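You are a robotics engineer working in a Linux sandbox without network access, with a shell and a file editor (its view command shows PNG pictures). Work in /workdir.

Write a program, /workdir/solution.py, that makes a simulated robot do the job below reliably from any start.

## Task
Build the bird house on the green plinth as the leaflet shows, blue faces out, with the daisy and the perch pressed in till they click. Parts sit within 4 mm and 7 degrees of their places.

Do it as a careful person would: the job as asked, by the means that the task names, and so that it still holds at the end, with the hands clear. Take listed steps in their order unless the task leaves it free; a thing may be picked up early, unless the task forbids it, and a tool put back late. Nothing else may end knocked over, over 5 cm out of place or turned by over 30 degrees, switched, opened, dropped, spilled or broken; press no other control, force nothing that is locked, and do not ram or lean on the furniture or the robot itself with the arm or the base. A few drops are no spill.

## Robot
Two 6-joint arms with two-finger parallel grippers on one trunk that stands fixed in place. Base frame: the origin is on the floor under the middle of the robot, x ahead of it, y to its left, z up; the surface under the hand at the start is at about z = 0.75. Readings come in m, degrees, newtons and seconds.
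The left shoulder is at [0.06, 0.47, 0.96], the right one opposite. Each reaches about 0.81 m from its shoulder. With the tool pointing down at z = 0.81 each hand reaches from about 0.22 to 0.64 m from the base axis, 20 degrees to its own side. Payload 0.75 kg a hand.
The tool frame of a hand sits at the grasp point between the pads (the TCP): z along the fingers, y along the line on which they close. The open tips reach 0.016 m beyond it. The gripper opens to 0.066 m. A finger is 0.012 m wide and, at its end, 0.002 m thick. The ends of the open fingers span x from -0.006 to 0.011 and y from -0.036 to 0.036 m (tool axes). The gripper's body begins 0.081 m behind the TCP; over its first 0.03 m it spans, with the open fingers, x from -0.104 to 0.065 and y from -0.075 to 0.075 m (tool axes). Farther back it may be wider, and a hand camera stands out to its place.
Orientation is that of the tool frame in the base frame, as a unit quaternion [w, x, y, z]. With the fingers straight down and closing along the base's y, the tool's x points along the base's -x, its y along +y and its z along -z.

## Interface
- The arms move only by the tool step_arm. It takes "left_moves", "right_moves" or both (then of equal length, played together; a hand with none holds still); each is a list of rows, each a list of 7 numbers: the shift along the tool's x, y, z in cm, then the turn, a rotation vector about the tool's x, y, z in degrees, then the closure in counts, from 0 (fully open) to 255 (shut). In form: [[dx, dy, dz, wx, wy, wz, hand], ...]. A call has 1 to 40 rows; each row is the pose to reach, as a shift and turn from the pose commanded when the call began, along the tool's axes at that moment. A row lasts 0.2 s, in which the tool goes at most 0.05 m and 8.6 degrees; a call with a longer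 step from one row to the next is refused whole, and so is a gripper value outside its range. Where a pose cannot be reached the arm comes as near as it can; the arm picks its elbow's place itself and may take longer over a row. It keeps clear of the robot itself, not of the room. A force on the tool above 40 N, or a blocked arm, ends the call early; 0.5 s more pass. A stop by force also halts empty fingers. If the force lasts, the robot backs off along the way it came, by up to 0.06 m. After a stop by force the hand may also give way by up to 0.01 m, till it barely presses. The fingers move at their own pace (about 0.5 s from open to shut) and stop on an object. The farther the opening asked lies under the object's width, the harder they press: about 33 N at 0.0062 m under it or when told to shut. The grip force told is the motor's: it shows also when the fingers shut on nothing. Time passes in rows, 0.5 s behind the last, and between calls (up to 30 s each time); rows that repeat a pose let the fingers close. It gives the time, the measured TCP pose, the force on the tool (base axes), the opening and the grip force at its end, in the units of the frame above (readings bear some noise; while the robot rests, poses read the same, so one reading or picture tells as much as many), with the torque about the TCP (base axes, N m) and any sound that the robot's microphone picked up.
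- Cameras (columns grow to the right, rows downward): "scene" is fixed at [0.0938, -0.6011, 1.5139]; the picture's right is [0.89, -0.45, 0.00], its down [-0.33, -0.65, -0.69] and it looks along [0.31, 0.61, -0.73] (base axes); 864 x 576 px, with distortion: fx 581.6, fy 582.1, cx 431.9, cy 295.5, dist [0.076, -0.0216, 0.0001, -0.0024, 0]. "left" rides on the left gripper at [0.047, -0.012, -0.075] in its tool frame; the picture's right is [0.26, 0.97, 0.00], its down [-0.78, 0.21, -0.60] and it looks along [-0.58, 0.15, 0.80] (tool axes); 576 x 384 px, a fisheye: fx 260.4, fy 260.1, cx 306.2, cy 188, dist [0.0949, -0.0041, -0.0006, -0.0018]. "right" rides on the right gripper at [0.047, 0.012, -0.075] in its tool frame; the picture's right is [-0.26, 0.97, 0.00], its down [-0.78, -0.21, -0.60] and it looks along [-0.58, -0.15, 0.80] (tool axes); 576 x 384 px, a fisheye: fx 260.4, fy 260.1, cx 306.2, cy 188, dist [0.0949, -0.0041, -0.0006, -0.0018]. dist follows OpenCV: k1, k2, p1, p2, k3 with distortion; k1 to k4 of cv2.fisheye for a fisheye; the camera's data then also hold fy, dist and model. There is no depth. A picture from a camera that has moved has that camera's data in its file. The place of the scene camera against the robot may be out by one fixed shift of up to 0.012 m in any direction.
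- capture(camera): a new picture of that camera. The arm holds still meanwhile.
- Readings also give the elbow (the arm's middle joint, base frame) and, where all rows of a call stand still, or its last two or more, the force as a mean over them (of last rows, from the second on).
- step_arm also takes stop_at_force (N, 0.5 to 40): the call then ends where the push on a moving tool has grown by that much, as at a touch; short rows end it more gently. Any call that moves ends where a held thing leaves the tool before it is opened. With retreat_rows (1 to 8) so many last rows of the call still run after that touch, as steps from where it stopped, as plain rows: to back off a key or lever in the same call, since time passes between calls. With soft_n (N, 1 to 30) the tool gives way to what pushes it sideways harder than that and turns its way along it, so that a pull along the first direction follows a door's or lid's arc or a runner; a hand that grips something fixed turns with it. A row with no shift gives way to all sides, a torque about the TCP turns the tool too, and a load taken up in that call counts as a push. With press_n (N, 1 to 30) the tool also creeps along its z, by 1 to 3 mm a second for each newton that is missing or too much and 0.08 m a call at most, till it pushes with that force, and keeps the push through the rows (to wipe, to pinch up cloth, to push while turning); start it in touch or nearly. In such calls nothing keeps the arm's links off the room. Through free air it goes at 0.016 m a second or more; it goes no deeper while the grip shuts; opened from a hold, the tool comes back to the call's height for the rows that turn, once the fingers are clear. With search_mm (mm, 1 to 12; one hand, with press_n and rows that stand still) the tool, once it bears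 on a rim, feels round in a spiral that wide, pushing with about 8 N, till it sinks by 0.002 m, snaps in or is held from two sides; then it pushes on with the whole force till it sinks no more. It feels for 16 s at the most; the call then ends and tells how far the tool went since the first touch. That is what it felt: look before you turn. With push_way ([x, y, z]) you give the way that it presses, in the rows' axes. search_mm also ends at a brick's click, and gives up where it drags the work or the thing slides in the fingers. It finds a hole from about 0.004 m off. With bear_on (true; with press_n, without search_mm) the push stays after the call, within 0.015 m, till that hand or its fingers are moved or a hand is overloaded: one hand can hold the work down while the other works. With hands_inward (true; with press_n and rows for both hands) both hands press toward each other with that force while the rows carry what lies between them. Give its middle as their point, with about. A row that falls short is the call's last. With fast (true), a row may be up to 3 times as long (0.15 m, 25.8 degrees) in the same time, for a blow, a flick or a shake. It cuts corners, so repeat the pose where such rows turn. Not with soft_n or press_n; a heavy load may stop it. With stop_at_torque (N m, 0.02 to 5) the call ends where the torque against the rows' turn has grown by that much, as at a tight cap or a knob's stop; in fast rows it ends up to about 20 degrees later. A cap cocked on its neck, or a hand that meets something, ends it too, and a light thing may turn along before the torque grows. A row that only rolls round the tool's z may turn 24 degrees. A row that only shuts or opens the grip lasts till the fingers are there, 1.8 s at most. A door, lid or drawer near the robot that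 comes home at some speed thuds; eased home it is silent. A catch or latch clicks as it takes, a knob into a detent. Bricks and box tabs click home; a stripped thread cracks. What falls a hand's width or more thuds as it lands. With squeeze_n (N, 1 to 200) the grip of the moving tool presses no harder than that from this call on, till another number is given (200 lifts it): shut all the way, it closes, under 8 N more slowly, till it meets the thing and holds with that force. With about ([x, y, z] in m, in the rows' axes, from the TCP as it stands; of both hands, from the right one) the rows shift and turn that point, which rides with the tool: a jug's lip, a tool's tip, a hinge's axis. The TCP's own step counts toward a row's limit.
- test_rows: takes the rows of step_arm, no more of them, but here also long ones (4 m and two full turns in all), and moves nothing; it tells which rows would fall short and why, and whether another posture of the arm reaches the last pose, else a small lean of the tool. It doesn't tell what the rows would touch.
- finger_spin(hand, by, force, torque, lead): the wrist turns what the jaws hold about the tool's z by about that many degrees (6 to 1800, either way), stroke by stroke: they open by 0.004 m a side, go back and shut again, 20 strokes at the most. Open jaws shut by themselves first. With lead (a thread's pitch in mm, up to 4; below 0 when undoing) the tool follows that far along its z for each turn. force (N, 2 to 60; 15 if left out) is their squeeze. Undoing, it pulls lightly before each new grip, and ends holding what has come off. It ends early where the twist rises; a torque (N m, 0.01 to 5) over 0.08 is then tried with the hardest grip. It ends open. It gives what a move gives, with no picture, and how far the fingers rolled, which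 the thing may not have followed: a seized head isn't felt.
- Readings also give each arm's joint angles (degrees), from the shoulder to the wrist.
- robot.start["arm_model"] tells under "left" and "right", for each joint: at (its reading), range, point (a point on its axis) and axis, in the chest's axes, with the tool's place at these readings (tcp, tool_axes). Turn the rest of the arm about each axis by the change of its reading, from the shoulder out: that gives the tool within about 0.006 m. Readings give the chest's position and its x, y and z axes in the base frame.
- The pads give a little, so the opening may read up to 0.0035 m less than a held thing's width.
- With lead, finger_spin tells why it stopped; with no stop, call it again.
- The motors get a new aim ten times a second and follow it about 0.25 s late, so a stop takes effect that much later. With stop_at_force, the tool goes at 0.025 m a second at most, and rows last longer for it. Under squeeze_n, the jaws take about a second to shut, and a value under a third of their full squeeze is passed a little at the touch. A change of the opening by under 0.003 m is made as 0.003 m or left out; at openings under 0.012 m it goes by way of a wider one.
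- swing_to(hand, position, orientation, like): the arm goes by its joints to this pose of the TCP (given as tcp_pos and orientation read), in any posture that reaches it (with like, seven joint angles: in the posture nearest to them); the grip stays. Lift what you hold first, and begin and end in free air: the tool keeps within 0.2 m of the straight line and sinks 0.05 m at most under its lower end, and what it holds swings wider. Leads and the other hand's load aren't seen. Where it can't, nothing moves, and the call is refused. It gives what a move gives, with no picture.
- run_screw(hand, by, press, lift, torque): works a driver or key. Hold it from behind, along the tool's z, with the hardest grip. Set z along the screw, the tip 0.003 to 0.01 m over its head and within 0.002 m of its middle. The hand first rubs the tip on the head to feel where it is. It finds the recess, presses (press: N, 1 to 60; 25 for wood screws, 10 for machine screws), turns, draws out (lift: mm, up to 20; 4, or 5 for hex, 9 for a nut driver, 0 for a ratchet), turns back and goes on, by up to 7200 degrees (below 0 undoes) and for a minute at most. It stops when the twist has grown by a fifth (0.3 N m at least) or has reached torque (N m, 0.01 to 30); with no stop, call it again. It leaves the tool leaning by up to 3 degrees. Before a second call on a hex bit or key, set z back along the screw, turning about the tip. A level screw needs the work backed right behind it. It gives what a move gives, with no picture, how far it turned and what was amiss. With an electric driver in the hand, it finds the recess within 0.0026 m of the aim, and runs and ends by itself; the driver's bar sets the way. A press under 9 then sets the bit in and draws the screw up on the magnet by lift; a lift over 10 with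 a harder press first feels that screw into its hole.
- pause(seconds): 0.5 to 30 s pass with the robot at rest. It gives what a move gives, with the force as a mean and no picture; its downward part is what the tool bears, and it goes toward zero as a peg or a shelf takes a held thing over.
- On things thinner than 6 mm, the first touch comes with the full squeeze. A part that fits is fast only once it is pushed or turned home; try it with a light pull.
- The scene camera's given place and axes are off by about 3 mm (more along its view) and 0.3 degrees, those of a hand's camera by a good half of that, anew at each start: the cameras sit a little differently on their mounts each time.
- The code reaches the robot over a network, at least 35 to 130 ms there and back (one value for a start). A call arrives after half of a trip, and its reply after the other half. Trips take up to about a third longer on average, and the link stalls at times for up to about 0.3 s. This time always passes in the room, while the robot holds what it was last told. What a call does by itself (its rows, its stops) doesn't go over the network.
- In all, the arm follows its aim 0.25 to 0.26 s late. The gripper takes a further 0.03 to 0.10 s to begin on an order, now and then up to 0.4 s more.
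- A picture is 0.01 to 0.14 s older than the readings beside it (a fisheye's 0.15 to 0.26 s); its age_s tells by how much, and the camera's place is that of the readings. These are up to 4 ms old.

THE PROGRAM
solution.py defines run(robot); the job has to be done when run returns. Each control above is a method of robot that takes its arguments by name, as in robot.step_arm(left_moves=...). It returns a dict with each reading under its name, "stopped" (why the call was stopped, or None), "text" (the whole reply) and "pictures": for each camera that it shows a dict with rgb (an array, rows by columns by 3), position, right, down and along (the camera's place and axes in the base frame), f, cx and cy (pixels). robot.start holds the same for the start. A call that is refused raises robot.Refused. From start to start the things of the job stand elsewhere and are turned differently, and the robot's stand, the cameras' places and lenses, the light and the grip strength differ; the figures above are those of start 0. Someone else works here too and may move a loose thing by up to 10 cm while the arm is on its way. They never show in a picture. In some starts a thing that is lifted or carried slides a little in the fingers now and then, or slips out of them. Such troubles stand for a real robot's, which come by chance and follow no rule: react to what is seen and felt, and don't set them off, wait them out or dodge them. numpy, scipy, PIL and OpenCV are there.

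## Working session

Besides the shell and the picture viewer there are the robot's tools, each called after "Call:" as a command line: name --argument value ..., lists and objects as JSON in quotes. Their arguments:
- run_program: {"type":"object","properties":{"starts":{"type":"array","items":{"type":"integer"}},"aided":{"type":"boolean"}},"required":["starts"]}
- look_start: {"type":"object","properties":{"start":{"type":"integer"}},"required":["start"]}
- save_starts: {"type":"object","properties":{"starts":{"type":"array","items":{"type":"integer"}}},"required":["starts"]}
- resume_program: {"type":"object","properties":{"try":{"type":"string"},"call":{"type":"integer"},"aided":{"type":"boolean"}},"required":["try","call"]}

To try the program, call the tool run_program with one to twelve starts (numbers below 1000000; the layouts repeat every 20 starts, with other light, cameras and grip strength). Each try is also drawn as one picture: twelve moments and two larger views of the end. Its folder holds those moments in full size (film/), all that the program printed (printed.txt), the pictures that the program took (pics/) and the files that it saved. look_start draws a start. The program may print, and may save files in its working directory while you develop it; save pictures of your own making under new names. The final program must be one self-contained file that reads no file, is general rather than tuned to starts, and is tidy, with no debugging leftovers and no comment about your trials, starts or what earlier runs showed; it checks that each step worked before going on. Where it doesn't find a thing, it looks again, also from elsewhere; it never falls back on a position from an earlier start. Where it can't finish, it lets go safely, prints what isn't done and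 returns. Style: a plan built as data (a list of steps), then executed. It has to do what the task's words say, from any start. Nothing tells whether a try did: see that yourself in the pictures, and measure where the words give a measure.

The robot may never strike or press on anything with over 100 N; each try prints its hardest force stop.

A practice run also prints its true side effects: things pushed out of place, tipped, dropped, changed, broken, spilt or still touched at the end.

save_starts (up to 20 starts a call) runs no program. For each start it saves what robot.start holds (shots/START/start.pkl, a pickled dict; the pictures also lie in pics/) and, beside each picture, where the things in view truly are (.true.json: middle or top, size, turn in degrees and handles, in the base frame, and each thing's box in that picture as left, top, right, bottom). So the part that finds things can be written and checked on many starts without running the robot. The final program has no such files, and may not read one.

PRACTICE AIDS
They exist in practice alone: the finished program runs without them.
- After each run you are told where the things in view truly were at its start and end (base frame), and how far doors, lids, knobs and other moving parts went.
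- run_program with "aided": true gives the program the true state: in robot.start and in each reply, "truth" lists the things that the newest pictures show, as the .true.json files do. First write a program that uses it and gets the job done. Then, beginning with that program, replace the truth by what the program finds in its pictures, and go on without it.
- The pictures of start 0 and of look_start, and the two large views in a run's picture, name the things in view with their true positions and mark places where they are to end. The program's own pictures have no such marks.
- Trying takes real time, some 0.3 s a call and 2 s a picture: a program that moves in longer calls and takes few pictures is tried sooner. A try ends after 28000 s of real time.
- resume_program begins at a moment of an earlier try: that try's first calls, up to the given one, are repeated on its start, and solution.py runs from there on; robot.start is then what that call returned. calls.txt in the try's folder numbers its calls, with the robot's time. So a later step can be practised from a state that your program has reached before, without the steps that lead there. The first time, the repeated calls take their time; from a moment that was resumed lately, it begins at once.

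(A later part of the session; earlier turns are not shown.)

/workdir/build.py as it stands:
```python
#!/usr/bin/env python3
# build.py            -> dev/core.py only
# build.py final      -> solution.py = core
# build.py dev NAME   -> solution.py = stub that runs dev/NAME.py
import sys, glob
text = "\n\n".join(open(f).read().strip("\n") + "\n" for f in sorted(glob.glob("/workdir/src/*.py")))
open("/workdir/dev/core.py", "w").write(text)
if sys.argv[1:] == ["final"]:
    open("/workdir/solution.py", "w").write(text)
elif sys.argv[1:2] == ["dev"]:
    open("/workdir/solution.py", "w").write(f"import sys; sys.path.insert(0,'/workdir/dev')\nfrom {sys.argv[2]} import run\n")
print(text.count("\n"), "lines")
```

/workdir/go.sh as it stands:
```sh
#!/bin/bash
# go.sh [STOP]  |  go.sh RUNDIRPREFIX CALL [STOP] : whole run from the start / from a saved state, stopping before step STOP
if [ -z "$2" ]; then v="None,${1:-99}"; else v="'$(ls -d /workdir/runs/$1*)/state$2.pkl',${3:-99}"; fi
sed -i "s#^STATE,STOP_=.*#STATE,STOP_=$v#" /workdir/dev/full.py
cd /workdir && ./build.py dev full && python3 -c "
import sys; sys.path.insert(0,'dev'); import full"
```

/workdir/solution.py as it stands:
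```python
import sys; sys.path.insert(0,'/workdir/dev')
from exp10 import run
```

```bash
cd /workdir; cat src/60_arm.py src/80_fitting.py
```

```text
# ------------------------------------------------------------------------------------ moving an arm

JOINT_STIFFNESS = np.array([66, 280, 280, 62, 140, 50])
FRICTION_LAG = np.array([0.11, 0.28, 0.13, 0.11, 0.11, 0.14]) * DEG
LAG_PER_TORQUE = 0.068 * DEG
SAG_PER_TORQUE = np.array([0, 0.145, 0.125, 0.75, 0.2, 0]) * DEG
MODEL_ERROR = spread(0.7, 0.15)
LONGEST_LEAD = 0.064
PAD_GIVE = 1.1 * MM
PAD = np.array([3, 0, 6]) * MM


class Arm:
    """One arm: its readings, its command, and the estimated frames of its hand and camera.

    The joints are springs with friction. Commands lead the way by what the friction holds back, and
    lie beyond the wanted pose by what it takes to push.
    """

    def __init__(self, scene, name):
        self.scene, self.name, belief, start = scene, name, scene.belief, scene.robot.start
        self.linkage = Linkage(belief, np.add(start["arm_model"][name]["point"][1], start["chest position"]))
        self.hand = Frame(belief, self.linkage, SAME, MODEL_ERROR)
        self.cast = None
        self.lens = View(start["pictures"][name], np.zeros(2))
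        self.closure = 0
        self.load, self.grip = None, None
        self.adrift = True
        self.trim = np.zeros(6)
        self.note(start)
        self.command = self.reading
        mount = inverse(self.reading) @ camera_reading(start["pictures"][name])
        self.camera = Frame(belief, self.hand, mount, spread([1.2, 1.2, 2.2], 0.2))

    def note(self, reply):
        """Takes in a reply's readings. What was learnt of the hand's local error fades as it travels."""
        before, self.reply = self.linkage.read, reply
        self.reading = pose(Rotation.from_quat(np.roll(reply[f"{self.name}_orientation"], -1)).as_matrix(),
                            reply[f"{self.name}_tcp_pos"])
        self.opening, self.force = reply[f"{self.name}_width"], np.array(reply[f"{self.name}_ft_force"])
        self.linkage.note(self.reading)
        travel = length(self.linkage.read - before)
        kept = np.exp(-travel / (40 * DEG)) * (0.97 if travel > 0.3 * DEG else 0.998)
        self.trim *= kept ** 2
        self.hand.local = motion(kept * twist(self.hand.local))
        self.hand.fade(kept)
        self.hand.loosen(MODEL_ERROR * np.sqrt(1 - kept ** 2))

    def joints(self):
        return self.linkage.solve(self.hand.pose())

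    def empty(self):
        return self.opening < 2 * MM

    def pieces(self):
        return self.linkage.pieces(self.joints(), self.opening)

    def anchor(self):
        """Makes the commanded pose a known one; rows count from it. In a tight spot that has to wait."""
        self.command, self.adrift = self.linkage.tool(self.holding(self.linkage.read)), True
        quaternion = np.roll(Rotation.from_matrix(self.command[:3, :3]).as_quat(), 1)
        with suppress(Trouble):
            self.scene.call("swing_to", hand=self.name, position=self.command[:3, 3].tolist(),
                            orientation=quaternion.tolist(), like=self.reply[f"{self.name}_joint angles"])
            self.adrift = False

    def send(self, aims, **options):
        """Commands joint angles, a row each, with rows added where the steps are too long."""
        if not np.isfinite(aims).all():
            raise Trouble(f"the {self.name} arm does not reach that far")
        poses = [self.command]
        for T in self.linkage.tool(np.array(aims)):
            way, angle = apart(poses[-1], T)
            poses += list(between(poses[-1], T, int(max(way / 0.048, angle / (8.4 * DEG))) + 1))
        for chunk in np.array_split(poses[1:], (len(poses) + 19) // 21):
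            steps = twist(inverse(self.command) @ chunk)
            rows = np.c_[steps[:, :3] * 100, steps[:, 3:] / DEG].tolist()
            self.scene.call("step_arm", **{f"{self.name}_moves": [[*row, self.closure] for row in rows]}, **options)
            self.command = chunk[-1]
            if self.reply["stopped"] or "out of reach" in self.reply["text"]:
                reason = self.reply["stopped"] or "out of reach"
                for arm in self.scene.arms:
                    arm.anchor()
                raise Trouble(f"the {self.name} arm was held up: {reason}")
            if self.load and self.empty():
                raise Trouble(f"the {self.load.kind} slipped out of the fingers")

    def to_readings(self, joints):
        """What the joints will read when they truly stand so."""
        joints = self.linkage.solve(self.linkage.tool(joints) @ inverse(self.hand.local))
        return joints - self.linkage.excess(joints - self.linkage.excess(joints))

    def holding(self, readings):
        """The command that holds the joints at these readings."""
        return readings - SAG_PER_TORQUE * self.linkage.weight(readings) + self.trim

    def give(self, joints, force, point):
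        """How far the command has to lie beyond the joints for a force at a point."""
        give = self.linkage.screws(joints).T @ np.r_[force, np.cross(point, force)] / JOINT_STIFFNESS
        most = LONGEST_LEAD / max(0.56, length((point - self.linkage.shoulder)[:2]))
        return give.clip(-most, most)

    def follow(self, joints, push=0.0, relax=True):
        """Goes through true joint angles, a row each, and comes to rest. A push is given as from give."""
        wanted = self.to_readings(joints)
        lag, aims = np.zeros(6), []
        for q, step in zip(wanted, np.diff(wanted, axis=0, prepend=[self.linkage.read])):
            most = FRICTION_LAG + LAG_PER_TORQUE * np.abs(self.linkage.weight(q))
            lag = np.clip(lag + 12 * step, -most, most)
            aims.append(self.holding(q) + lag)
        aims = np.array(aims) + push
        self.send([*aims, aims[-1], aims[-1], *([self.holding(wanted[-1])] if relax else [])])
        return wanted[-1] - self.linkage.read

    def line(self, T, step=0.015):
        """True joint angles along the straight way to a hand pose."""
        way, angle = apart(self.hand.pose(), T)
        return self.linkage.solve(between(self.hand.pose(), T, int(max(way, angle * 0.15) / step) + 1))

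    def move(self, T, step=0.015, within=np.inf, point=PAD):
        """Goes straight to a hand pose, and corrects until a point of the hand is near enough or meets something."""
        free, left = self.force, self.follow(self.line(T, step))
        for _ in range(4):
            short, = carry(T, point[None]) - carry(self.hand.pose(), point[None])
            if length(short) < within:
                break
            if (free - self.force) @ unit(short) > 10:
                return self.ease()
            self.trim += 0.7 * np.clip(left, -0.4 * DEG, 0.4 * DEG)
            left = self.follow(self.line(T))

    def press(self, poses, force, point):
        """Moves the load through poses, pushing with a force at one of its points."""
        poses = np.array(poses)
        joints = self.linkage.solve(poses @ inverse(self.load.local))
        pushes = [self.give(q, force, place) for q, (place,) in zip(joints, carry(poses, point[None]))]
        self.follow(joints, np.array(pushes), relax=False)

    def bear(self, force):
        """Pushes with the pads from where the hand is."""
        joints = self.joints()
        self.follow(np.array([joints] * 2), self.give(joints, force, carry(self.hand.pose(), PAD[None])[0]), relax=False)

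    def ease(self):
        """Stops pushing: the command goes to where the arm is."""
        self.send([self.holding(self.linkage.read)] * 2)

    def set_opening(self, opening):
        self.closure = int(np.clip(round(255 * (1 - opening / WIDEST)), 0, 255))
        self.send([self.linkage.solve(self.command)] * 4)
# ------------------------------------------------------------------------------------ fitting parts
# The arms are less exact than the fits. So a part goes in tilted, one corner first: that corner is
# pushed into the opening's corner, and the part is then wiggled upright.

@dataclass
class Fit:
    """How a kind of part enters its opening. Pairs are along the part's x and y, in millimetres and degrees."""
    depth: float
    corner: tuple
    tilt: tuple
    inset: tuple
    sink: float
    wiggle: float
    sideways: float = 1.0


FITS = {
    "post": Fit(20, (11, 11), (8, 8), (3.5, 3.5), 2.6, 2),
    "wall": Fit(95, (43, 3), (0, 12), (0, 2.2), 1.0, 1),
    "plain gable": Fit(95, (43, 3), (3, 12), (1, 2.2), 1.0, 1),
    "drilled gable": Fit(95, (43, 3), (3, 12), (1, 2.2), 1.0, 1),
    "fence": Fit(20, (30, 3), (5, 12), (3, 2.2), 0.9, 1.5),
    "perch": Fit(5, (2.8, 2.8), (9, 9), (2.7, 2.7), 3, 3, 2),
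    "daisy": Fit(5, (9.2, 9.2), (5, 5), (2.7, 2.7), 3.5, 3, 2),
    "roof": Fit(6, (50, 50), (0, 0), (0, 0), 5, 0.5),
}


def measure(scene, arm, seat, part):
    """Looks anew at the house, a seat's base and a part, with both cameras."""
    plinth, = scene.all("plinth")
    for thing in [plinth, *(thing for thing in scene.things if thing.parent is plinth)]:
        thing.unsettle()
    if part is arm.load:
        part.unsettle(np.clip(length(part.local[:3, 3] - PAD) / 0.05, 0.3, 1))
    photos = scene.observe(scene.arms, [seat.base, part])
    for thing in (seat.base, part):
        if not shown(photos, thing):
            raise Missing(thing)


@dataclass
class Seat:
    """Where a part belongs on another thing."""
    base: Thing
    local: np.ndarray

    def pose(self):
        return self.base.pose() @ self.local

    def error(self, part):
        """How far a part's middle is from its place here, and by what angle it is turned."""
        T = self.pose()
        if part.kind in SNAPPING:
            return apart(T, part.pose())[0], length(T[:3, 2] - part.pose()[:3, 2])
        ways, angles = apart(T @ SYMMETRIES.get(part.kind, SAME[None]), part.pose(), part.shape.middle)
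        return ways[angles.argmin()], angles.min()

    def withdraw(self, arm):
        """Draws a held part straight back if it is in this seat or close before it."""
        place, clear = (inverse(self.pose()) @ arm.load.pose())[:3, 3], FITS[arm.load.kind].depth * MM + 0.025
        if length(place[:2]) < 0.02 and -0.02 < place[2] < clear - 0.005:
            arm.move(shift((clear - place[2]) * self.pose()[:3, 2]) @ arm.hand.pose(), 0.008)


class Entry:
    """The way of a held part into its seat, by one of its corners. Heights count from the seat."""

    def __init__(self, arm, seat, sides):
        self.arm, self.part, self.seat = arm, arm.load, seat
        self.fit = fit = FITS[self.part.kind]
        self.sides, self.rim = np.array([*sides, 0]), fit.depth * MM
        self.corner, self.inset = (self.sides * [*pair, 0] * MM for pair in (fit.corner, fit.inset))
        self.axis = np.cross(Z, self.sides * [*fit.tilt, 0]) * DEG

    def target(self, height, tilt=0.0, inset=0.0, yaw=0.0):
        return (self.seat.pose() @ shift(height * Z - inset * self.inset)
                @ turn(self.axis, tilt, self.corner) @ turn(Z, yaw * DEG, self.corner))

    def heights(self):
        """How high the leading corner and the opposite one are."""
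        return carry(inverse(self.target(0)) @ self.part.pose(), np.array([self.corner, -self.corner]))[:, 2]

    def offset(self):
        """How far the part's end is off the opening's axis."""
        return length((inverse(self.target(0)) @ self.part.pose())[:2, 3])

    def inside(self):
        return self.heights().max() < self.rim - 1.5 * MM and self.offset() < 6 * MM

    def joints(self, poses):
        return self.arm.linkage.solve(np.array(poses) @ inverse(self.part.local))

    def postures(self):
        return self.joints([self.target(self.rim + 0.015, 1, 1), self.target(self.rim, 1),
                            self.target(self.rim), self.target(self.rim / 2), self.target(0)])

    def press(self, poses, sideways, down):
        force = self.sides * np.sign([*self.fit.tilt, 0]) * sideways - down * Z
        self.arm.press(poses, self.target(0)[:3, :3] @ force, self.corner)

    def wiggle(self, start, end, tilts, sideways, down):
        yaws = self.fit.wiggle * np.array([0.5, 1, 0.5, -0.3, -1, -0.5, 0.3, 0])
        heights, tilts = np.linspace(start, end, 9)[1:], np.linspace(*tilts, 9)[1:]
        self.press([self.target(h, tilt, 0, yaw) for h, tilt, yaw in zip(heights, tilts, yaws)], sideways, down)

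    def hover(self):
        arm, grip = self.arm, inverse(self.part.local)
        if self.heights().min() < self.rim + 3 * MM:
            rise = self.target(0)[:3, 2] * (self.rim + 6 * MM - self.heights().min())
            arm.move(shift(rise) @ arm.hand.pose(), 0.005)
        arm.move(self.target(self.rim + 4 * MM, 1, 1) @ grip, 0.005, 1.2 * MM, carry(self.part.local, self.corner[None])[0])

    def enter(self):
        floor = self.rim - self.fit.sink * MM
        for down in (1, 3, 5):
            self.press(between(self.part.pose(), self.target(floor, 1, 1), 3), 0, down)
            if self.heights()[0] < floor + 0.6 * MM:
                break
        for tilts in ((1, 1), (1, 0.66), (0.66, 0.33), (0.33, 0), (0, 0)):
            floor = max(0, min(floor, self.heights()[0] - MM))
            self.wiggle(floor, floor, tilts, self.fit.sideways, 1)

    def push_home(self):
        stalls = 0
        while self.heights()[0] > 0.8 * MM and stalls < 3:
            height = self.heights()[0]
            step = min(height, np.clip(0.7 * (self.rim - height), 0.003, 0.012))
            if stalls:
                self.wiggle(height, height - min(step, 0.003), (0, 0), 0, 1 + 3 * stalls)
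            else:
                self.press([self.target(h) for h in np.linspace(height, height - step, 4)[1:]], 0, 2)
            stalls = stalls + 1 if height - self.heights()[0] < 0.3 * min(step, 0.004) else 0
        self.arm.ease()


def entries(scene, arm, seat):
    """The ways by which the held part can go in, the handiest first.

    A round part leads with its upper rim: the gable then rides up on it and centres itself.
    """
    options = [(sides, 0) for sides in product((1, -1), repeat=2)]
    if arm.load.kind in SNAPPING:
        up = np.arctan2(*seat.pose()[2, 1::-1]) / DEG
        options = [(arc(0, 0, np.sqrt(2), [up + angle])[0], abs(angle) / 30) for angle in (0, 20, -20, 60, -60, 120, -120, 180)]
    room, ways = Passage(arm, scene.fixtures(), arm.opening), []
    for sides, cost in options:
        postures = (way := Entry(arm, seat, sides)).postures()
        ways.append((cost + strain(postures).max() + 4 * np.exp(-room.gaps(postures[:2]).min().clip(-0.1) / 0.004), way))
    ways.sort(key=lambda way: way[0])
    if ways[0][0] > 50:
        raise Trouble(f"the {arm.load.kind} cannot be tilted over its place")
    return [way for cost, way in ways if cost < ways[0][0] + 1.5]


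def approach(scene, entry):
    """Brings the held part before its opening."""
    if entry.offset() > 0.012 or entry.heights().min() > entry.rim + 0.03:
        scene.go(entry.arm, entry.joints([entry.target(entry.rim + 0.02, 1, 1)])[0])


def swept(ways):
    """The room that the working arm needs for these entries."""
    arm = ways[0].arm
    room = [piece for way in ways for joints in way.postures() for piece in arm.linkage.pieces(joints, arm.grip.opening)[:5]]
    return room + [(arm.load.shape, ways[0].target(height)) for height in (0, ways[0].rim + 0.015)]


def watch(scene, ways, before):
    """Brings the free hand's camera to the opening, out of the working arm's way, and looks."""
    entry, arm = ways[0], ways[0].arm
    corners = level(rectangle(0, 0, *np.multiply(entry.fit.corner, 2) + 2), -1) * MM
    places = carry(np.array([entry.target(entry.rim + 3 * MM), entry.part.pose()]), corners).reshape(-1, 3)
    distance = 0.11 + 2 * length(entry.corner)
    before.append(scene.face(scene.other(arm), places.mean(0), distance, [entry.part], before, places, swept(ways), steep=0))
    measure(scene, arm, entry.seat, entry.part)


def insert(scene, arm, seat):
    """Works the held part into its seat on the plinth.

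    A part that sticks deep in is let go, to be taken anew: a pull on it would lift the house.
    """
    before = []
    approach(scene, entries(scene, arm, seat)[0])
    for attempt in range(10):
        if attempt % 3 == 0:
            watch(scene, entries(scene, arm, seat), before)
        ways = entries(scene, arm, seat)
        entry = ways[attempt % len(ways)]
        stuck = entry.inside() and attempt and attempt % 2 == 0
        if stuck and entry.heights().max() < entry.rim - 0.025:
            return
        if stuck or not entry.inside():
            entry.hover()
            entry.enter()
            arm.ease()
            measure(scene, arm, seat, arm.load)
        if entry.inside():
            entry.push_home()
            measure(scene, arm, seat, arm.load)
            if max(entry.heights().mean(), entry.offset()) < (3.8 if attempt else 3) * MM:
                return
    raise Trouble(f"the {arm.load.kind} does not go in")


def leave(scene, arm, seat):
    """Lets go of a part in its seat, and sees that it stays."""
    part = arm.load
    M = inverse(seat.pose()) @ part.pose()
    spin, fall = (heading(M), 0) if part.kind in SNAPPING else (0, max(M[2, 3] - 2 * MM, 0) / 2)
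    part.put(seat.base, seat.pose() @ shift(fall * Z) @ turn(Z, spin), spread([0.5, 0.5, 0.5 + fall / MM], [0.7, 0.7, 3 if spin else 0.7]))
    let_go(arm)
    measure(scene, arm, seat, part)
```

```bash
cd /workdir; cat src/70_scene.py src/78_handling.py src/85_recovery.py src/90_plan.py
```

```text
# --------------------------------------------------------------------------------------- the scene

PARKED = np.array([0, -32, 128, 0, 70, 0]) * DEG
# Things whose shape is only roughly drawn, and how near to them parts are sought.
ROUGH = {"leaflet": 0.016, "lamp": 0.004}
SIGHT = unit(np.array([0, -0.33, 1]))
LEVEL = np.array([1, 1, 0.01, 0.01, 0.01, 1])
# How far a touch moves a thing: in the fingers, on the table, and in a seat or rack.
SLIP = spread([1, 0.2, 1], [0.35, 1.5, 0.35])
SLIDE = spread(1.5, 0.7) * LEVEL
PLAY = spread([0.15, 0.15, 0.6], [0.4, 0.4, 0.3])


class Thing(Frame):
    def __init__(self, belief, kind):
        super().__init__(belief)
        self.kind, self.shape = kind, SHAPES[kind]
        self.known, self.origin = False, None

    def put(self, parent, T, deviations, axes=None):
        super().put(parent, T, deviations, axes)
        self.known = True

    def middle(self):
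        return carry(self.pose(), self.shape.middle[None])[0]

    def bases(self):
        """The things that this one sits in, from the lowest up."""
        return [*self.parent.bases(), self.parent] if isinstance(self.parent, Thing) else []

    def unsettle(self, times=1.0):
        """Allows for what a touch may have done."""
        if isinstance(self.parent.parent, Linkage):
            self.loosen(times * SLIP, self.parent.pose() @ shift(PAD))
        elif self.bases():
            self.loosen(times * PLAY)
        else:
            self.loosen(times * (spread(1, 1) if self.kind in RESTS else SLIDE))
        if self.kind == "daisy":
            self.loosen(times * spread(0, [0, 0, 2]))


class Photo:
    """A view that is kept for later, with the posture that it was taken in."""

    def __init__(self, scene, arm, view):
        self.arm, self.view, self.read = arm, view, arm.linkage.read
        self.matches = {}
        eye = inverse(arm.camera.pose())
        self.hands = [(shape, eye @ T, grown) for shape, T, grown in scene.hands_in_sight(arm, arm.hand.pose())]

    def shows(self, thing):
        return bool(self.matches.get(thing) and self.matches[thing].good)

    def sight(self, screens):
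        linkage = self.arm.linkage
        eye = inverse(linkage.tool(self.read + linkage.excess(self.read)) @ self.arm.camera.local)
        return self.view, eye, [(shape, eye @ T, grown) for shape, T, grown in screens] + self.hands


def shown(photos, thing):
    """Whether pictures bear out a thing's pose: one does, and the others do not speak against it."""
    matches = [photo.matches[thing] for photo in photos if photo.matches.get(thing)]
    return any(match.good for match in matches) and sum(match.edges * (match.edge_share - 0.42) for match in matches) > 0


class Scene:
    """The arms and the things on the table, as far as the pictures have shown them."""

    def __init__(self, robot):
        self.robot, self.belief = robot, Belief()
        self.arms = [Arm(self, name) for name in ("left", "right")]
        self.table = Frame(self.belief, None, shift(TABLE_HEIGHT * Z), spread([0, 0, 2], 0))
        self.things = []
        self.unseen = [(UNSEEN, SAME)]
        self.dice = np.random.default_rng(0)
        self.clicks = 0

    def call(self, control, **arguments):
        try:
            reply = getattr(self.robot, control)(**arguments)
        except self.robot.Refused as refusal:
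            raise Trouble(f"the robot refused a move: {refusal}") from refusal
        self.clicks += any(sound in str(reply.get("heard")) for sound in ("click", "snap"))
        for arm in self.arms:
            arm.note(reply)

    def add(self, kind):
        self.things.append(Thing(self.belief, kind))
        return self.things[-1]

    def all(self, kind):
        return [thing for thing in self.things if thing.kind == kind]

    def riders(self, base):
        """The things that sit in another, or in one of those."""
        near = [thing for thing in self.things if thing.parent is base]
        return near + [rider for thing in near for rider in self.riders(thing)]

    def other(self, arm):
        return self.arms[arm is self.arms[0]]

    def holder(self):
        return next((arm for arm in self.arms if arm.load), None)

    def fixtures(self, *left_out):
        """What stands on the table, and the table itself."""
        return [(thing.shape, thing.pose()) for thing in self.things if thing.known and thing not in left_out
                and not any(thing is arm.load for arm in self.arms)] + [(TABLE, self.table.pose())] + self.unseen

    def passage(self, arm, *left_out):
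        other = self.other(arm)
        carried = [(other.load.shape, other.load.pose())] if other.load not in (None, *left_out) else []
        return Passage(arm, self.fixtures(*left_out) + other.pieces() + carried, arm.opening,
                       arm.load and (arm.load.shape, arm.load.local))

    def go(self, arm, joints):
        way = self.passage(arm).route(arm.joints(), joints, self.dice)
        if way is None:
            raise Trouble(f"the {arm.name} arm has no clear way")
        arm.follow(way)
        if arm.adrift:
            arm.anchor()
            arm.move(arm.linkage.tool(joints))

    def park(self, arm):
        if length(arm.joints() - PARKED) > 5 * DEG:
            self.go(arm, PARKED)

    def open_hand(self, arm, opening=WIDEST):
        """Sets the opening of an empty hand, which first gets out of a tight spot."""
        room = Passage(arm, self.passage(arm).obstacles, np.linspace(0, WIDEST, 6))
        if room.gaps(np.tile(arm.joints(), (6, 1))).min() < 0.01:
            self.park(arm)
        arm.set_opening(opening)

    def in_sight(self, *left_out):
        """The known things as screens: (shape, pose, by how much it is grown)."""
        return [(thing.shape, thing.pose(), -0.3 * MM) for thing in self.things if thing.known and thing not in left_out]

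    def hands_in_sight(self, arm, hand):
        fingers = [(shape, T, 0.7 * MM) for shape, T in arm.linkage.hand_pieces(hand, arm.opening)[1:]]
        return fingers + [(shape, T, 1.5 * MM) for shape, T in self.other(arm).pieces()]

    def screens(self, arm, thing, hand=None):
        """Everything that may hide a thing from an arm's camera, now or from another pose of the hand."""
        hand = arm.hand.pose() if hand is None else hand
        screens = self.in_sight(thing, arm.load) + self.hands_in_sight(arm, hand)
        if arm.load not in (None, thing):
            screens.append((arm.load.shape, hand @ arm.load.local, -0.3 * MM))
        eye = inverse(hand @ arm.camera.local)
        return [(shape, eye @ T, grown) for shape, T, grown in screens]

    def face(self, arm, point, distance, things=(), before=(), places=None, reserved=(), steep=1.5):
        """Brings a camera to where it sees things or places about a point well, in a direction unlike those before.

        The arm stays out of reserved room, which is given as (shape, pose) pairs.
        """
        if arm.closure and not arm.grip:
            self.open_hand(arm)
        count, dice = 4000, self.dice
        toward = unit(dice.normal(size=(count, 3)) * [1, 1, 0.6] - 1.2 * Z)
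        across = unit(np.cross(toward, dice.normal(size=(count, 3))))
        eyes = pose(np.stack([across, np.cross(toward, across), toward], -1),
                    point - toward * distance * dice.uniform(0.9, 1.25, (count, 1)))
        sights = unit(SIGHT + dice.normal(size=(count, 3)) * [0.15, 0.05, 0])
        joints = arm.linkage.solve(eyes @ turn(np.cross(sights, Z)) @ inverse(arm.camera.local))
        cost = strain(joints) + 0.25 * length(joints - arm.joints()) + steep * toward[:, 2]
        cost += sum(3 * np.exp((toward @ direction - 1) / 0.08) for direction in before)
        best = np.argsort(cost)[:min(300, np.isfinite(cost).sum())]
        best = best[self.passage(arm).gaps(joints[best]) > 0.025]
        best = best[Passage(arm, reserved, arm.opening).gaps(joints[best]) > 0.02][:30]
        for i, thing in product(best, things):
            hand = arm.linkage.tool(joints[i])
            M = inverse(hand @ arm.camera.local) @ thing.pose()
            seen = arm.lens.outline(thing.shape, M, self.screens(arm, thing, hand), gap=8)[0]
            cost[i] -= 1.5 * np.log(3 + np.exp(-length(carry(thing.pose(), seen) - point) / 0.1).sum())
        for i in () if places is None else best:
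            hand = arm.linkage.tool(joints[i])
            seen = arm.lens.visible(carry(inverse(hand @ arm.camera.local), places), self.screens(arm, None, hand))
            cost[i] -= 5 * seen.mean()
        for i in best[np.argsort(cost[best])][:3]:
            way = self.passage(arm).route(arm.joints(), joints[i], dice)
            if way is not None:
                arm.follow(way)
                return toward[i]
        if distance < 0.4:
            return self.face(arm, point, 1.3 * distance, things, before, places, reserved, steep)
        raise Trouble(f"the {arm.name} camera finds no place to look from")

    def observe(self, arms, doubtful=()):
        """Takes a picture with each arm and tracks all things of exact shape. The doubtful are sought more widely."""
        self.call("pause", seconds=1)
        photos = [Photo(self, arm, View(self.robot.capture(camera=arm.name)["pictures"][arm.name], arm.cast)) for arm in arms]
        doubtful = [each for thing in doubtful for each in (*thing.bases(), thing)]
        for thing in dict.fromkeys(doubtful + self.things):
            if thing.known and thing.kind not in ROUGH:
                if thing in doubtful:
                    self.seek(photos, thing)
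                for photo in photos:
                    if thing not in photo.matches:
                        self.learn(photo, thing, self.match(photo, thing))
        return photos

    def seek(self, photos, thing):
        """Doubts a thing's place more and more till it shows plainly. Keeps the best fit and the doubt that it took."""
        sure, fits = self.belief.covariance, []
        shaky = [thing] + [base for base in thing.bases() if not shown(photos, base)]
        for penalty, doubt in enumerate((0, 3, 8)):
            self.belief.covariance = sure.copy()
            for each in shaky:
                each.unsettle(doubt)
            matches = [(photo, match) for photo in photos if (match := self.match(photo, thing))]
            fits += [(match.score - penalty, photo, match, self.belief.covariance) for photo, match in matches if match.good]
            if sum(match.edges * (0.65 - match.edge_share) for _, match in matches) < 3:
                break
        self.belief.covariance = sure
        if fits:
            _, photo, match, self.belief.covariance = max(fits, key=lambda fit: fit[0])
            self.learn(photo, thing, match)

    def match(self, photo, thing):
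        """Fits a thing near where it is expected."""
        view, shape = photo.view, thing.shape
        expected, _, covariance = self.belief.relation(photo.arm.camera, thing)
        screens, gap = self.screens(photo.arm, thing), 2 if shape.round else 4
        points = view.outline(shape, expected, screens, 2 * gap)[0]
        if len(points) < 8:
            return None
        covariance = covariance + np.diag(spread(0.02, 0.01) ** 2)

        def guesses(count):
            return expected @ motion(self.dice.multivariate_normal(np.zeros(6), covariance, count))

        blur, starts = np.percentile(length(view.project(carry(guesses(40), points)).std(0)), 80), [expected]
        if blur > 2.5:
            starts += [*shortlist(shape, guesses(int(min(200 * blur, 5000)) + 500), [(view, SAME, screens)], 4, 0.003 + 0.04 * shape.size)]
        reaches = (5, 3.5, 2.5, 2) if blur > 1.2 else (3, 2)
        return max((view.fit(shape, M, expected, covariance, screens, reaches, gap) for M in starts), key=lambda match: match.score)

    def learn(self, photo, thing, match):
        photo.matches[thing] = match
        if match and match.good:
            self.belief.update(photo.arm.camera, thing, match.pose, match.information, match.gradient)
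# ----------------------------------------------------------------------------------- handling parts

def sight_of(scene, arm, part):
    """Takes a picture that has to show a part about where it is thought to be."""
    if not shown(scene.observe([arm], [part]), part):
        raise Missing(part)


def pinch(scene, arm, part, grip):
    """Closes in on a part, correcting by sight, and shuts the fingers on it."""
    scene.open_hand(arm, grip.opening)
    scene.go(arm, arm.linkage.solve(part.pose() @ grip.backed(grip.standoff)))
    for way, within in ((0.022, 2 * MM), (0, 1.2 * MM)):
        sight_of(scene, arm, part)
        arm.move(part.pose() @ grip.backed(way), 0.01, within)
    arm.grip = replace(grip, cost=0.0)
    arm.set_opening(0)
    if abs(arm.opening + PAD_GIVE - grip.width) > 2.5 * MM:
        raise Missing(part)


def load(arm, part):
    """Notes that a part now goes with a hand, midway between the pads."""
    part.put(arm.hand, part.pose(), spread(1.5, 2), arm.hand.pose())
    arm.load = part


def let_go(arm):
    """Takes the strain out of the arm, opens the fingers and backs away."""
    arm.ease()
    arm.set_opening(arm.grip.opening)
    way, arm.load, arm.grip = arm.grip.standoff, None, None
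    arm.move(arm.hand.pose() @ shift(-way * Z), 0.01)


def take(scene, arm, part, grip):
    scene.park(scene.other(arm))
    pinch(scene, arm, part, grip)
    part.origin = part.pose()
    load(arm, part)


def pick_up(scene, way):
    take(scene, way.arm, way.part, way.grip)
    way.arm.move(shift(0.03 * Z) @ way.arm.hand.pose(), 0.008)
    sight_of(scene, way.arm, way.part)


def hand_over(scene, way):
    giver, taker, part = way.arm, scene.other(way.arm), way.part
    scene.go(giver, giver.linkage.solve(way.meeting @ inverse(part.local)))
    pinch(scene, taker, part, way.next_grip)
    load(taker, part)
    let_go(giver)
    sight_of(scene, taker, part)
    scene.park(giver)
# ------------------------------------------------------------------------------------ after a mishap

def is_there(scene, thing):
    """Whether a thing shows near its place, seen from several sides."""
    thing.unsettle(2)
    photos = look_round(scene, thing.middle(), 0.12 + 1.5 * thing.shape.size, 3, [thing], doubtful=[thing])
    return sum(photo.shows(thing) for photo in photos) >= 2


def hunt(scene, thing, centre, reach):
    """Searches for a thing, with all that sits in it, and keeps the arms above wherever it may be."""
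    riders = scene.riders(thing)
    laden = thing.shape.joined([(rider.shape, inverse(thing.pose()) @ rider.pose()) for rider in riders])
    side = 2 * (reach + thing.shape.size) / MM
    room = Shape(500).block(rectangle(*centre[:2] / MM, side, side), 0, 10 + laden.skin[:, 2].max() / MM).done()
    scene.unseen = [(room, scene.table.pose())]
    for rider in riders:
        rider.known = False
    try:
        locate(scene, thing, centre, reach, shape=laden)
    finally:
        scene.unseen = []
    for rider in riders:
        rider.known = True


def find_again(scene, thing):
    """Finds a thing that has been moved, alone or with what it sits in."""
    if thing.known and is_there(scene, thing):
        return
    for base in thing.bases()[:1]:
        if not is_there(scene, base):
            hunt(scene, base, base.middle(), 0.13)
        if thing.known and is_there(scene, thing):
            return
    if thing.kind not in SNAPPING or not thing.bases():
        hunt(scene, thing, thing.middle(), 0.13)


def find_in_hand(scene, arm):
    """Looks from all sides at a part that has slid in the fingers."""
    part, before = arm.load, []
    for doubt in (2, 5, 10):
        part.unsettle(doubt)
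        before.append(scene.face(scene.other(arm), part.middle(), 0.1 + part.shape.size, [part], before, steep=0))
        if all(photo.shows(part) for photo in scene.observe(scene.arms, [part])):
            return


def recover(scene, trouble):
    """Frees the hands of what they should not hold, and finds what has moved or fallen."""
    for arm in scene.arms:
        if arm.load and arm.empty():
            part, arm.load, arm.grip = arm.load, None, None
            part.put(scene.table, part.pose(), spread(1, 1))
            part.known = False
        elif arm.grip and not arm.load:
            let_go(arm)
    lost = [trouble.thing] if isinstance(trouble, Missing) else []
    for thing in dict.fromkeys(lost + [thing for thing in scene.things if thing.parent and not thing.known]):
        holders = [arm for arm in scene.arms if arm.load is thing]
        if holders:
            find_in_hand(scene, holders[0])
        else:
            find_again(scene, thing)


def stand_back(scene):
    """Puts down what is still held, where it was taken from if that can be reached, and draws both hands away."""
    for arm in scene.arms:
        if arm.load:
            with suppress(*MISHAPS):
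                scene.go(arm, arm.linkage.solve(shift(0.03 * Z) @ arm.load.origin @ inverse(arm.load.local)))
            with suppress(*MISHAPS):
                arm.send(arm.line(shift((TABLE_HEIGHT - arm.load.middle()[2]) * Z) @ arm.hand.pose()), stop_at_force=8)
        with suppress(*MISHAPS):
            if arm.grip:
                let_go(arm)
    for arm in scene.arms * 2:
        with suppress(*MISHAPS):
            scene.park(arm)
# ------------------------------------------------------------------------------------------ the job

@dataclass(eq=False)
class Chore:
    """A step that prepares the work."""
    name: str
    work: object

    def holds(self, scene):
        return True

    def do(self, scene):
        self.work(scene)


@dataclass(eq=False)
class Mount:
    """A step that brings a part of some kind to its place on a base, by some way of fitting."""
    kind: str
    base: str
    place: np.ndarray
    fitting: object

    @property
    def name(self):
        return f"fit a {self.kind} to the {self.base}"

    def seat(self, scene):
        return Seat(scene.all(self.base)[0], self.place)

    def occupant(self, scene, way, angle):
        """The part that is in the seat, within a distance and an angle."""
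        seat = self.seat(scene)
        parts = [part for part in scene.all(self.kind) if part.known and part.parent is seat.base]
        return next((part for part in parts if np.less(seat.error(part), (way, angle)).all()), None)

    def holds(self, scene):
        return self.occupant(scene, 3.2 * MM, 5.5 * DEG) is not None

    def fetch(self, scene, seat):
        """Gets a part into the hand that will fit it. One that is partly in its seat is taken there."""
        depth, grips = FITS[self.kind].depth * MM, GRIPS[self.kind]
        track, part = rising(seat.pose(), 0, depth / 2, depth + 0.012), self.occupant(scene, depth + 0.01, 12 * DEG)
        if part and not scene.holder():
            costs = np.array([holding_costs(scene.fixtures(part), arm, grips, part.pose()[None]) for arm in scene.arms]) + grips.cost
            side, *index = np.unravel_index(costs.argmin(), costs.shape)
            if costs.min() == np.inf:
                raise Trouble(f"no hand can get at the {self.kind}")
            take(scene, scene.arms[side], part, grips[tuple(index)])
        elif not scene.holder():
            fitted = [step.occupant(scene, 0.02, 12 * DEG) for step in PLAN if isinstance(step, Mount)]
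            way = way_from_table(scene, [part for part in scene.all(self.kind) if part not in fitted], track)
            if way.part is None:
                raise Trouble(f"no hand can take the {self.kind}")
            pick_up(scene, way)
        for _ in range(5):
            way = way_from_hand(scene, scene.holder(), track)
            if way.cost == np.inf:
                break
            if way.next_grip is None:
                return way
            seat.withdraw(way.arm)
            hand_over(scene, way)
        raise Trouble(f"the hands find no grip that suits the {self.kind}")

    def do(self, scene):
        seat, part = self.seat(scene), self.occupant(scene, 0.02, 12 * DEG)
        if part and is_there(scene, part) and (self.holds(scene) or self.kind in SNAPPING):
            return
        way = self.fetch(scene, seat)
        seat.local = seat.local @ way.symmetry
        way.arm.grip.cost += SETBACK
        self.fitting(scene, way.arm, seat)
        leave(scene, way.arm, seat)


PLAN = [
    Chore("find the parts", survey),
    Chore("turn the plinth", turn_plinth),
    *(Mount(kind, "plinth", place, insert) for kind, place in FRAMEWORK),
    Mount("perch", "drilled gable", PERCH_HOLE, press_in),
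    Mount("daisy", "drilled gable", DAISY_HOLE, press_in),
    *(Mount("fence", "plinth", at(*slot, 6), insert) for slot in SLOTS),
    Mount("roof", "plinth", at(0, 15, 108.5), insert),
]
TRIES = 6


def execute(scene, done):
    """Works through the plan. A step is tried anew if it fails, or if its part is later seen out of place."""
    tries, step = dict.fromkeys(PLAN, 0), None
    while left := [step for step in PLAN if step not in done or (tries[step] < TRIES and not step.holds(scene))]:
        step = step if step and scene.holder() else left[0]
        if tries[step] == TRIES:
            return
        tries[step] += 1
        try:
            step.do(scene)
            done.add(step)
        except MISHAPS as trouble:
            print(f"{step.name}: {trouble}")
            for _ in range(3):
                try:
                    recover(scene, trouble)
                    break
                except MISHAPS as again:
                    print(f"while recovering: {again}")


def run(robot):
    scene, done = Scene(robot), set()
    try:
        execute(scene, done)
    finally:
        stand_back(scene)
    left = [step.name for step in PLAN if step not in done or not step.holds(scene)]
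    print(f"Not done: {'; '.join(left)}." if left else "The bird house is built.")
```

```bash
cd /workdir; ./go.sh; cat solution.py; cat dev/full.py; cat tmp/sum.py; df -h /workdir | tail -1
```

```text
2401 lines
import sys; sys.path.insert(0,'/workdir/dev')
from full import run
from dbg import *
STATE,STOP_=None,99
def run(robot): whole(robot,STATE,STOP_)
import sys,glob,re
# sum.py RUN : one compact line per step
for d in sorted(glob.glob(f'/workdir/runs/{sys.argv[1]}*')):
    try: L=open(d+'/out.txt').read().split('\n')
    except OSError: continue
    out=[]; notes=[]; cur=None; t=''
    for l in L:
        m=re.match(r'=== \[(\d+)\] (\d+)s step (\d+) (?:fit a )?(\w+)',l)
        if m: cur=[f'{m[4][:2]}{m[3]}@{m[1]}',0,0,'']; out.append(cur); t=m[2]
        elif cur is None: continue
        elif ' hover ' in l: cur[1]+=1
        elif 'hand_over (' in l: cur[3]+='>'
        elif 'OFF' in l: cur[3]+='OFF'
        elif l.startswith('!!!') or 'TRUTH' in l and 'grooved' not in l or 'failed' in l and 'pick_up' not in l or 'thud' in l: notes.append(l.strip()[:110])
        elif l.startswith('LEFT'): notes.append(l)
    print(d.split('/')[-1],f'{t}s',' '.join(c[0]+(f'x{c[1]}' if c[1]>1 else '')+c[3] for c in out[1:]))
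    for n in notes[:int(sys.argv[2]) if sys.argv[2:] else 8]: print('    ',n)
    p=open(d+'/printed.txt').read() if glob.glob(d+'/printed.txt') else ''
    if 'Traceback' in p: print(p[-500:])
/dev/vda        252G   17G   65G  21% /
```

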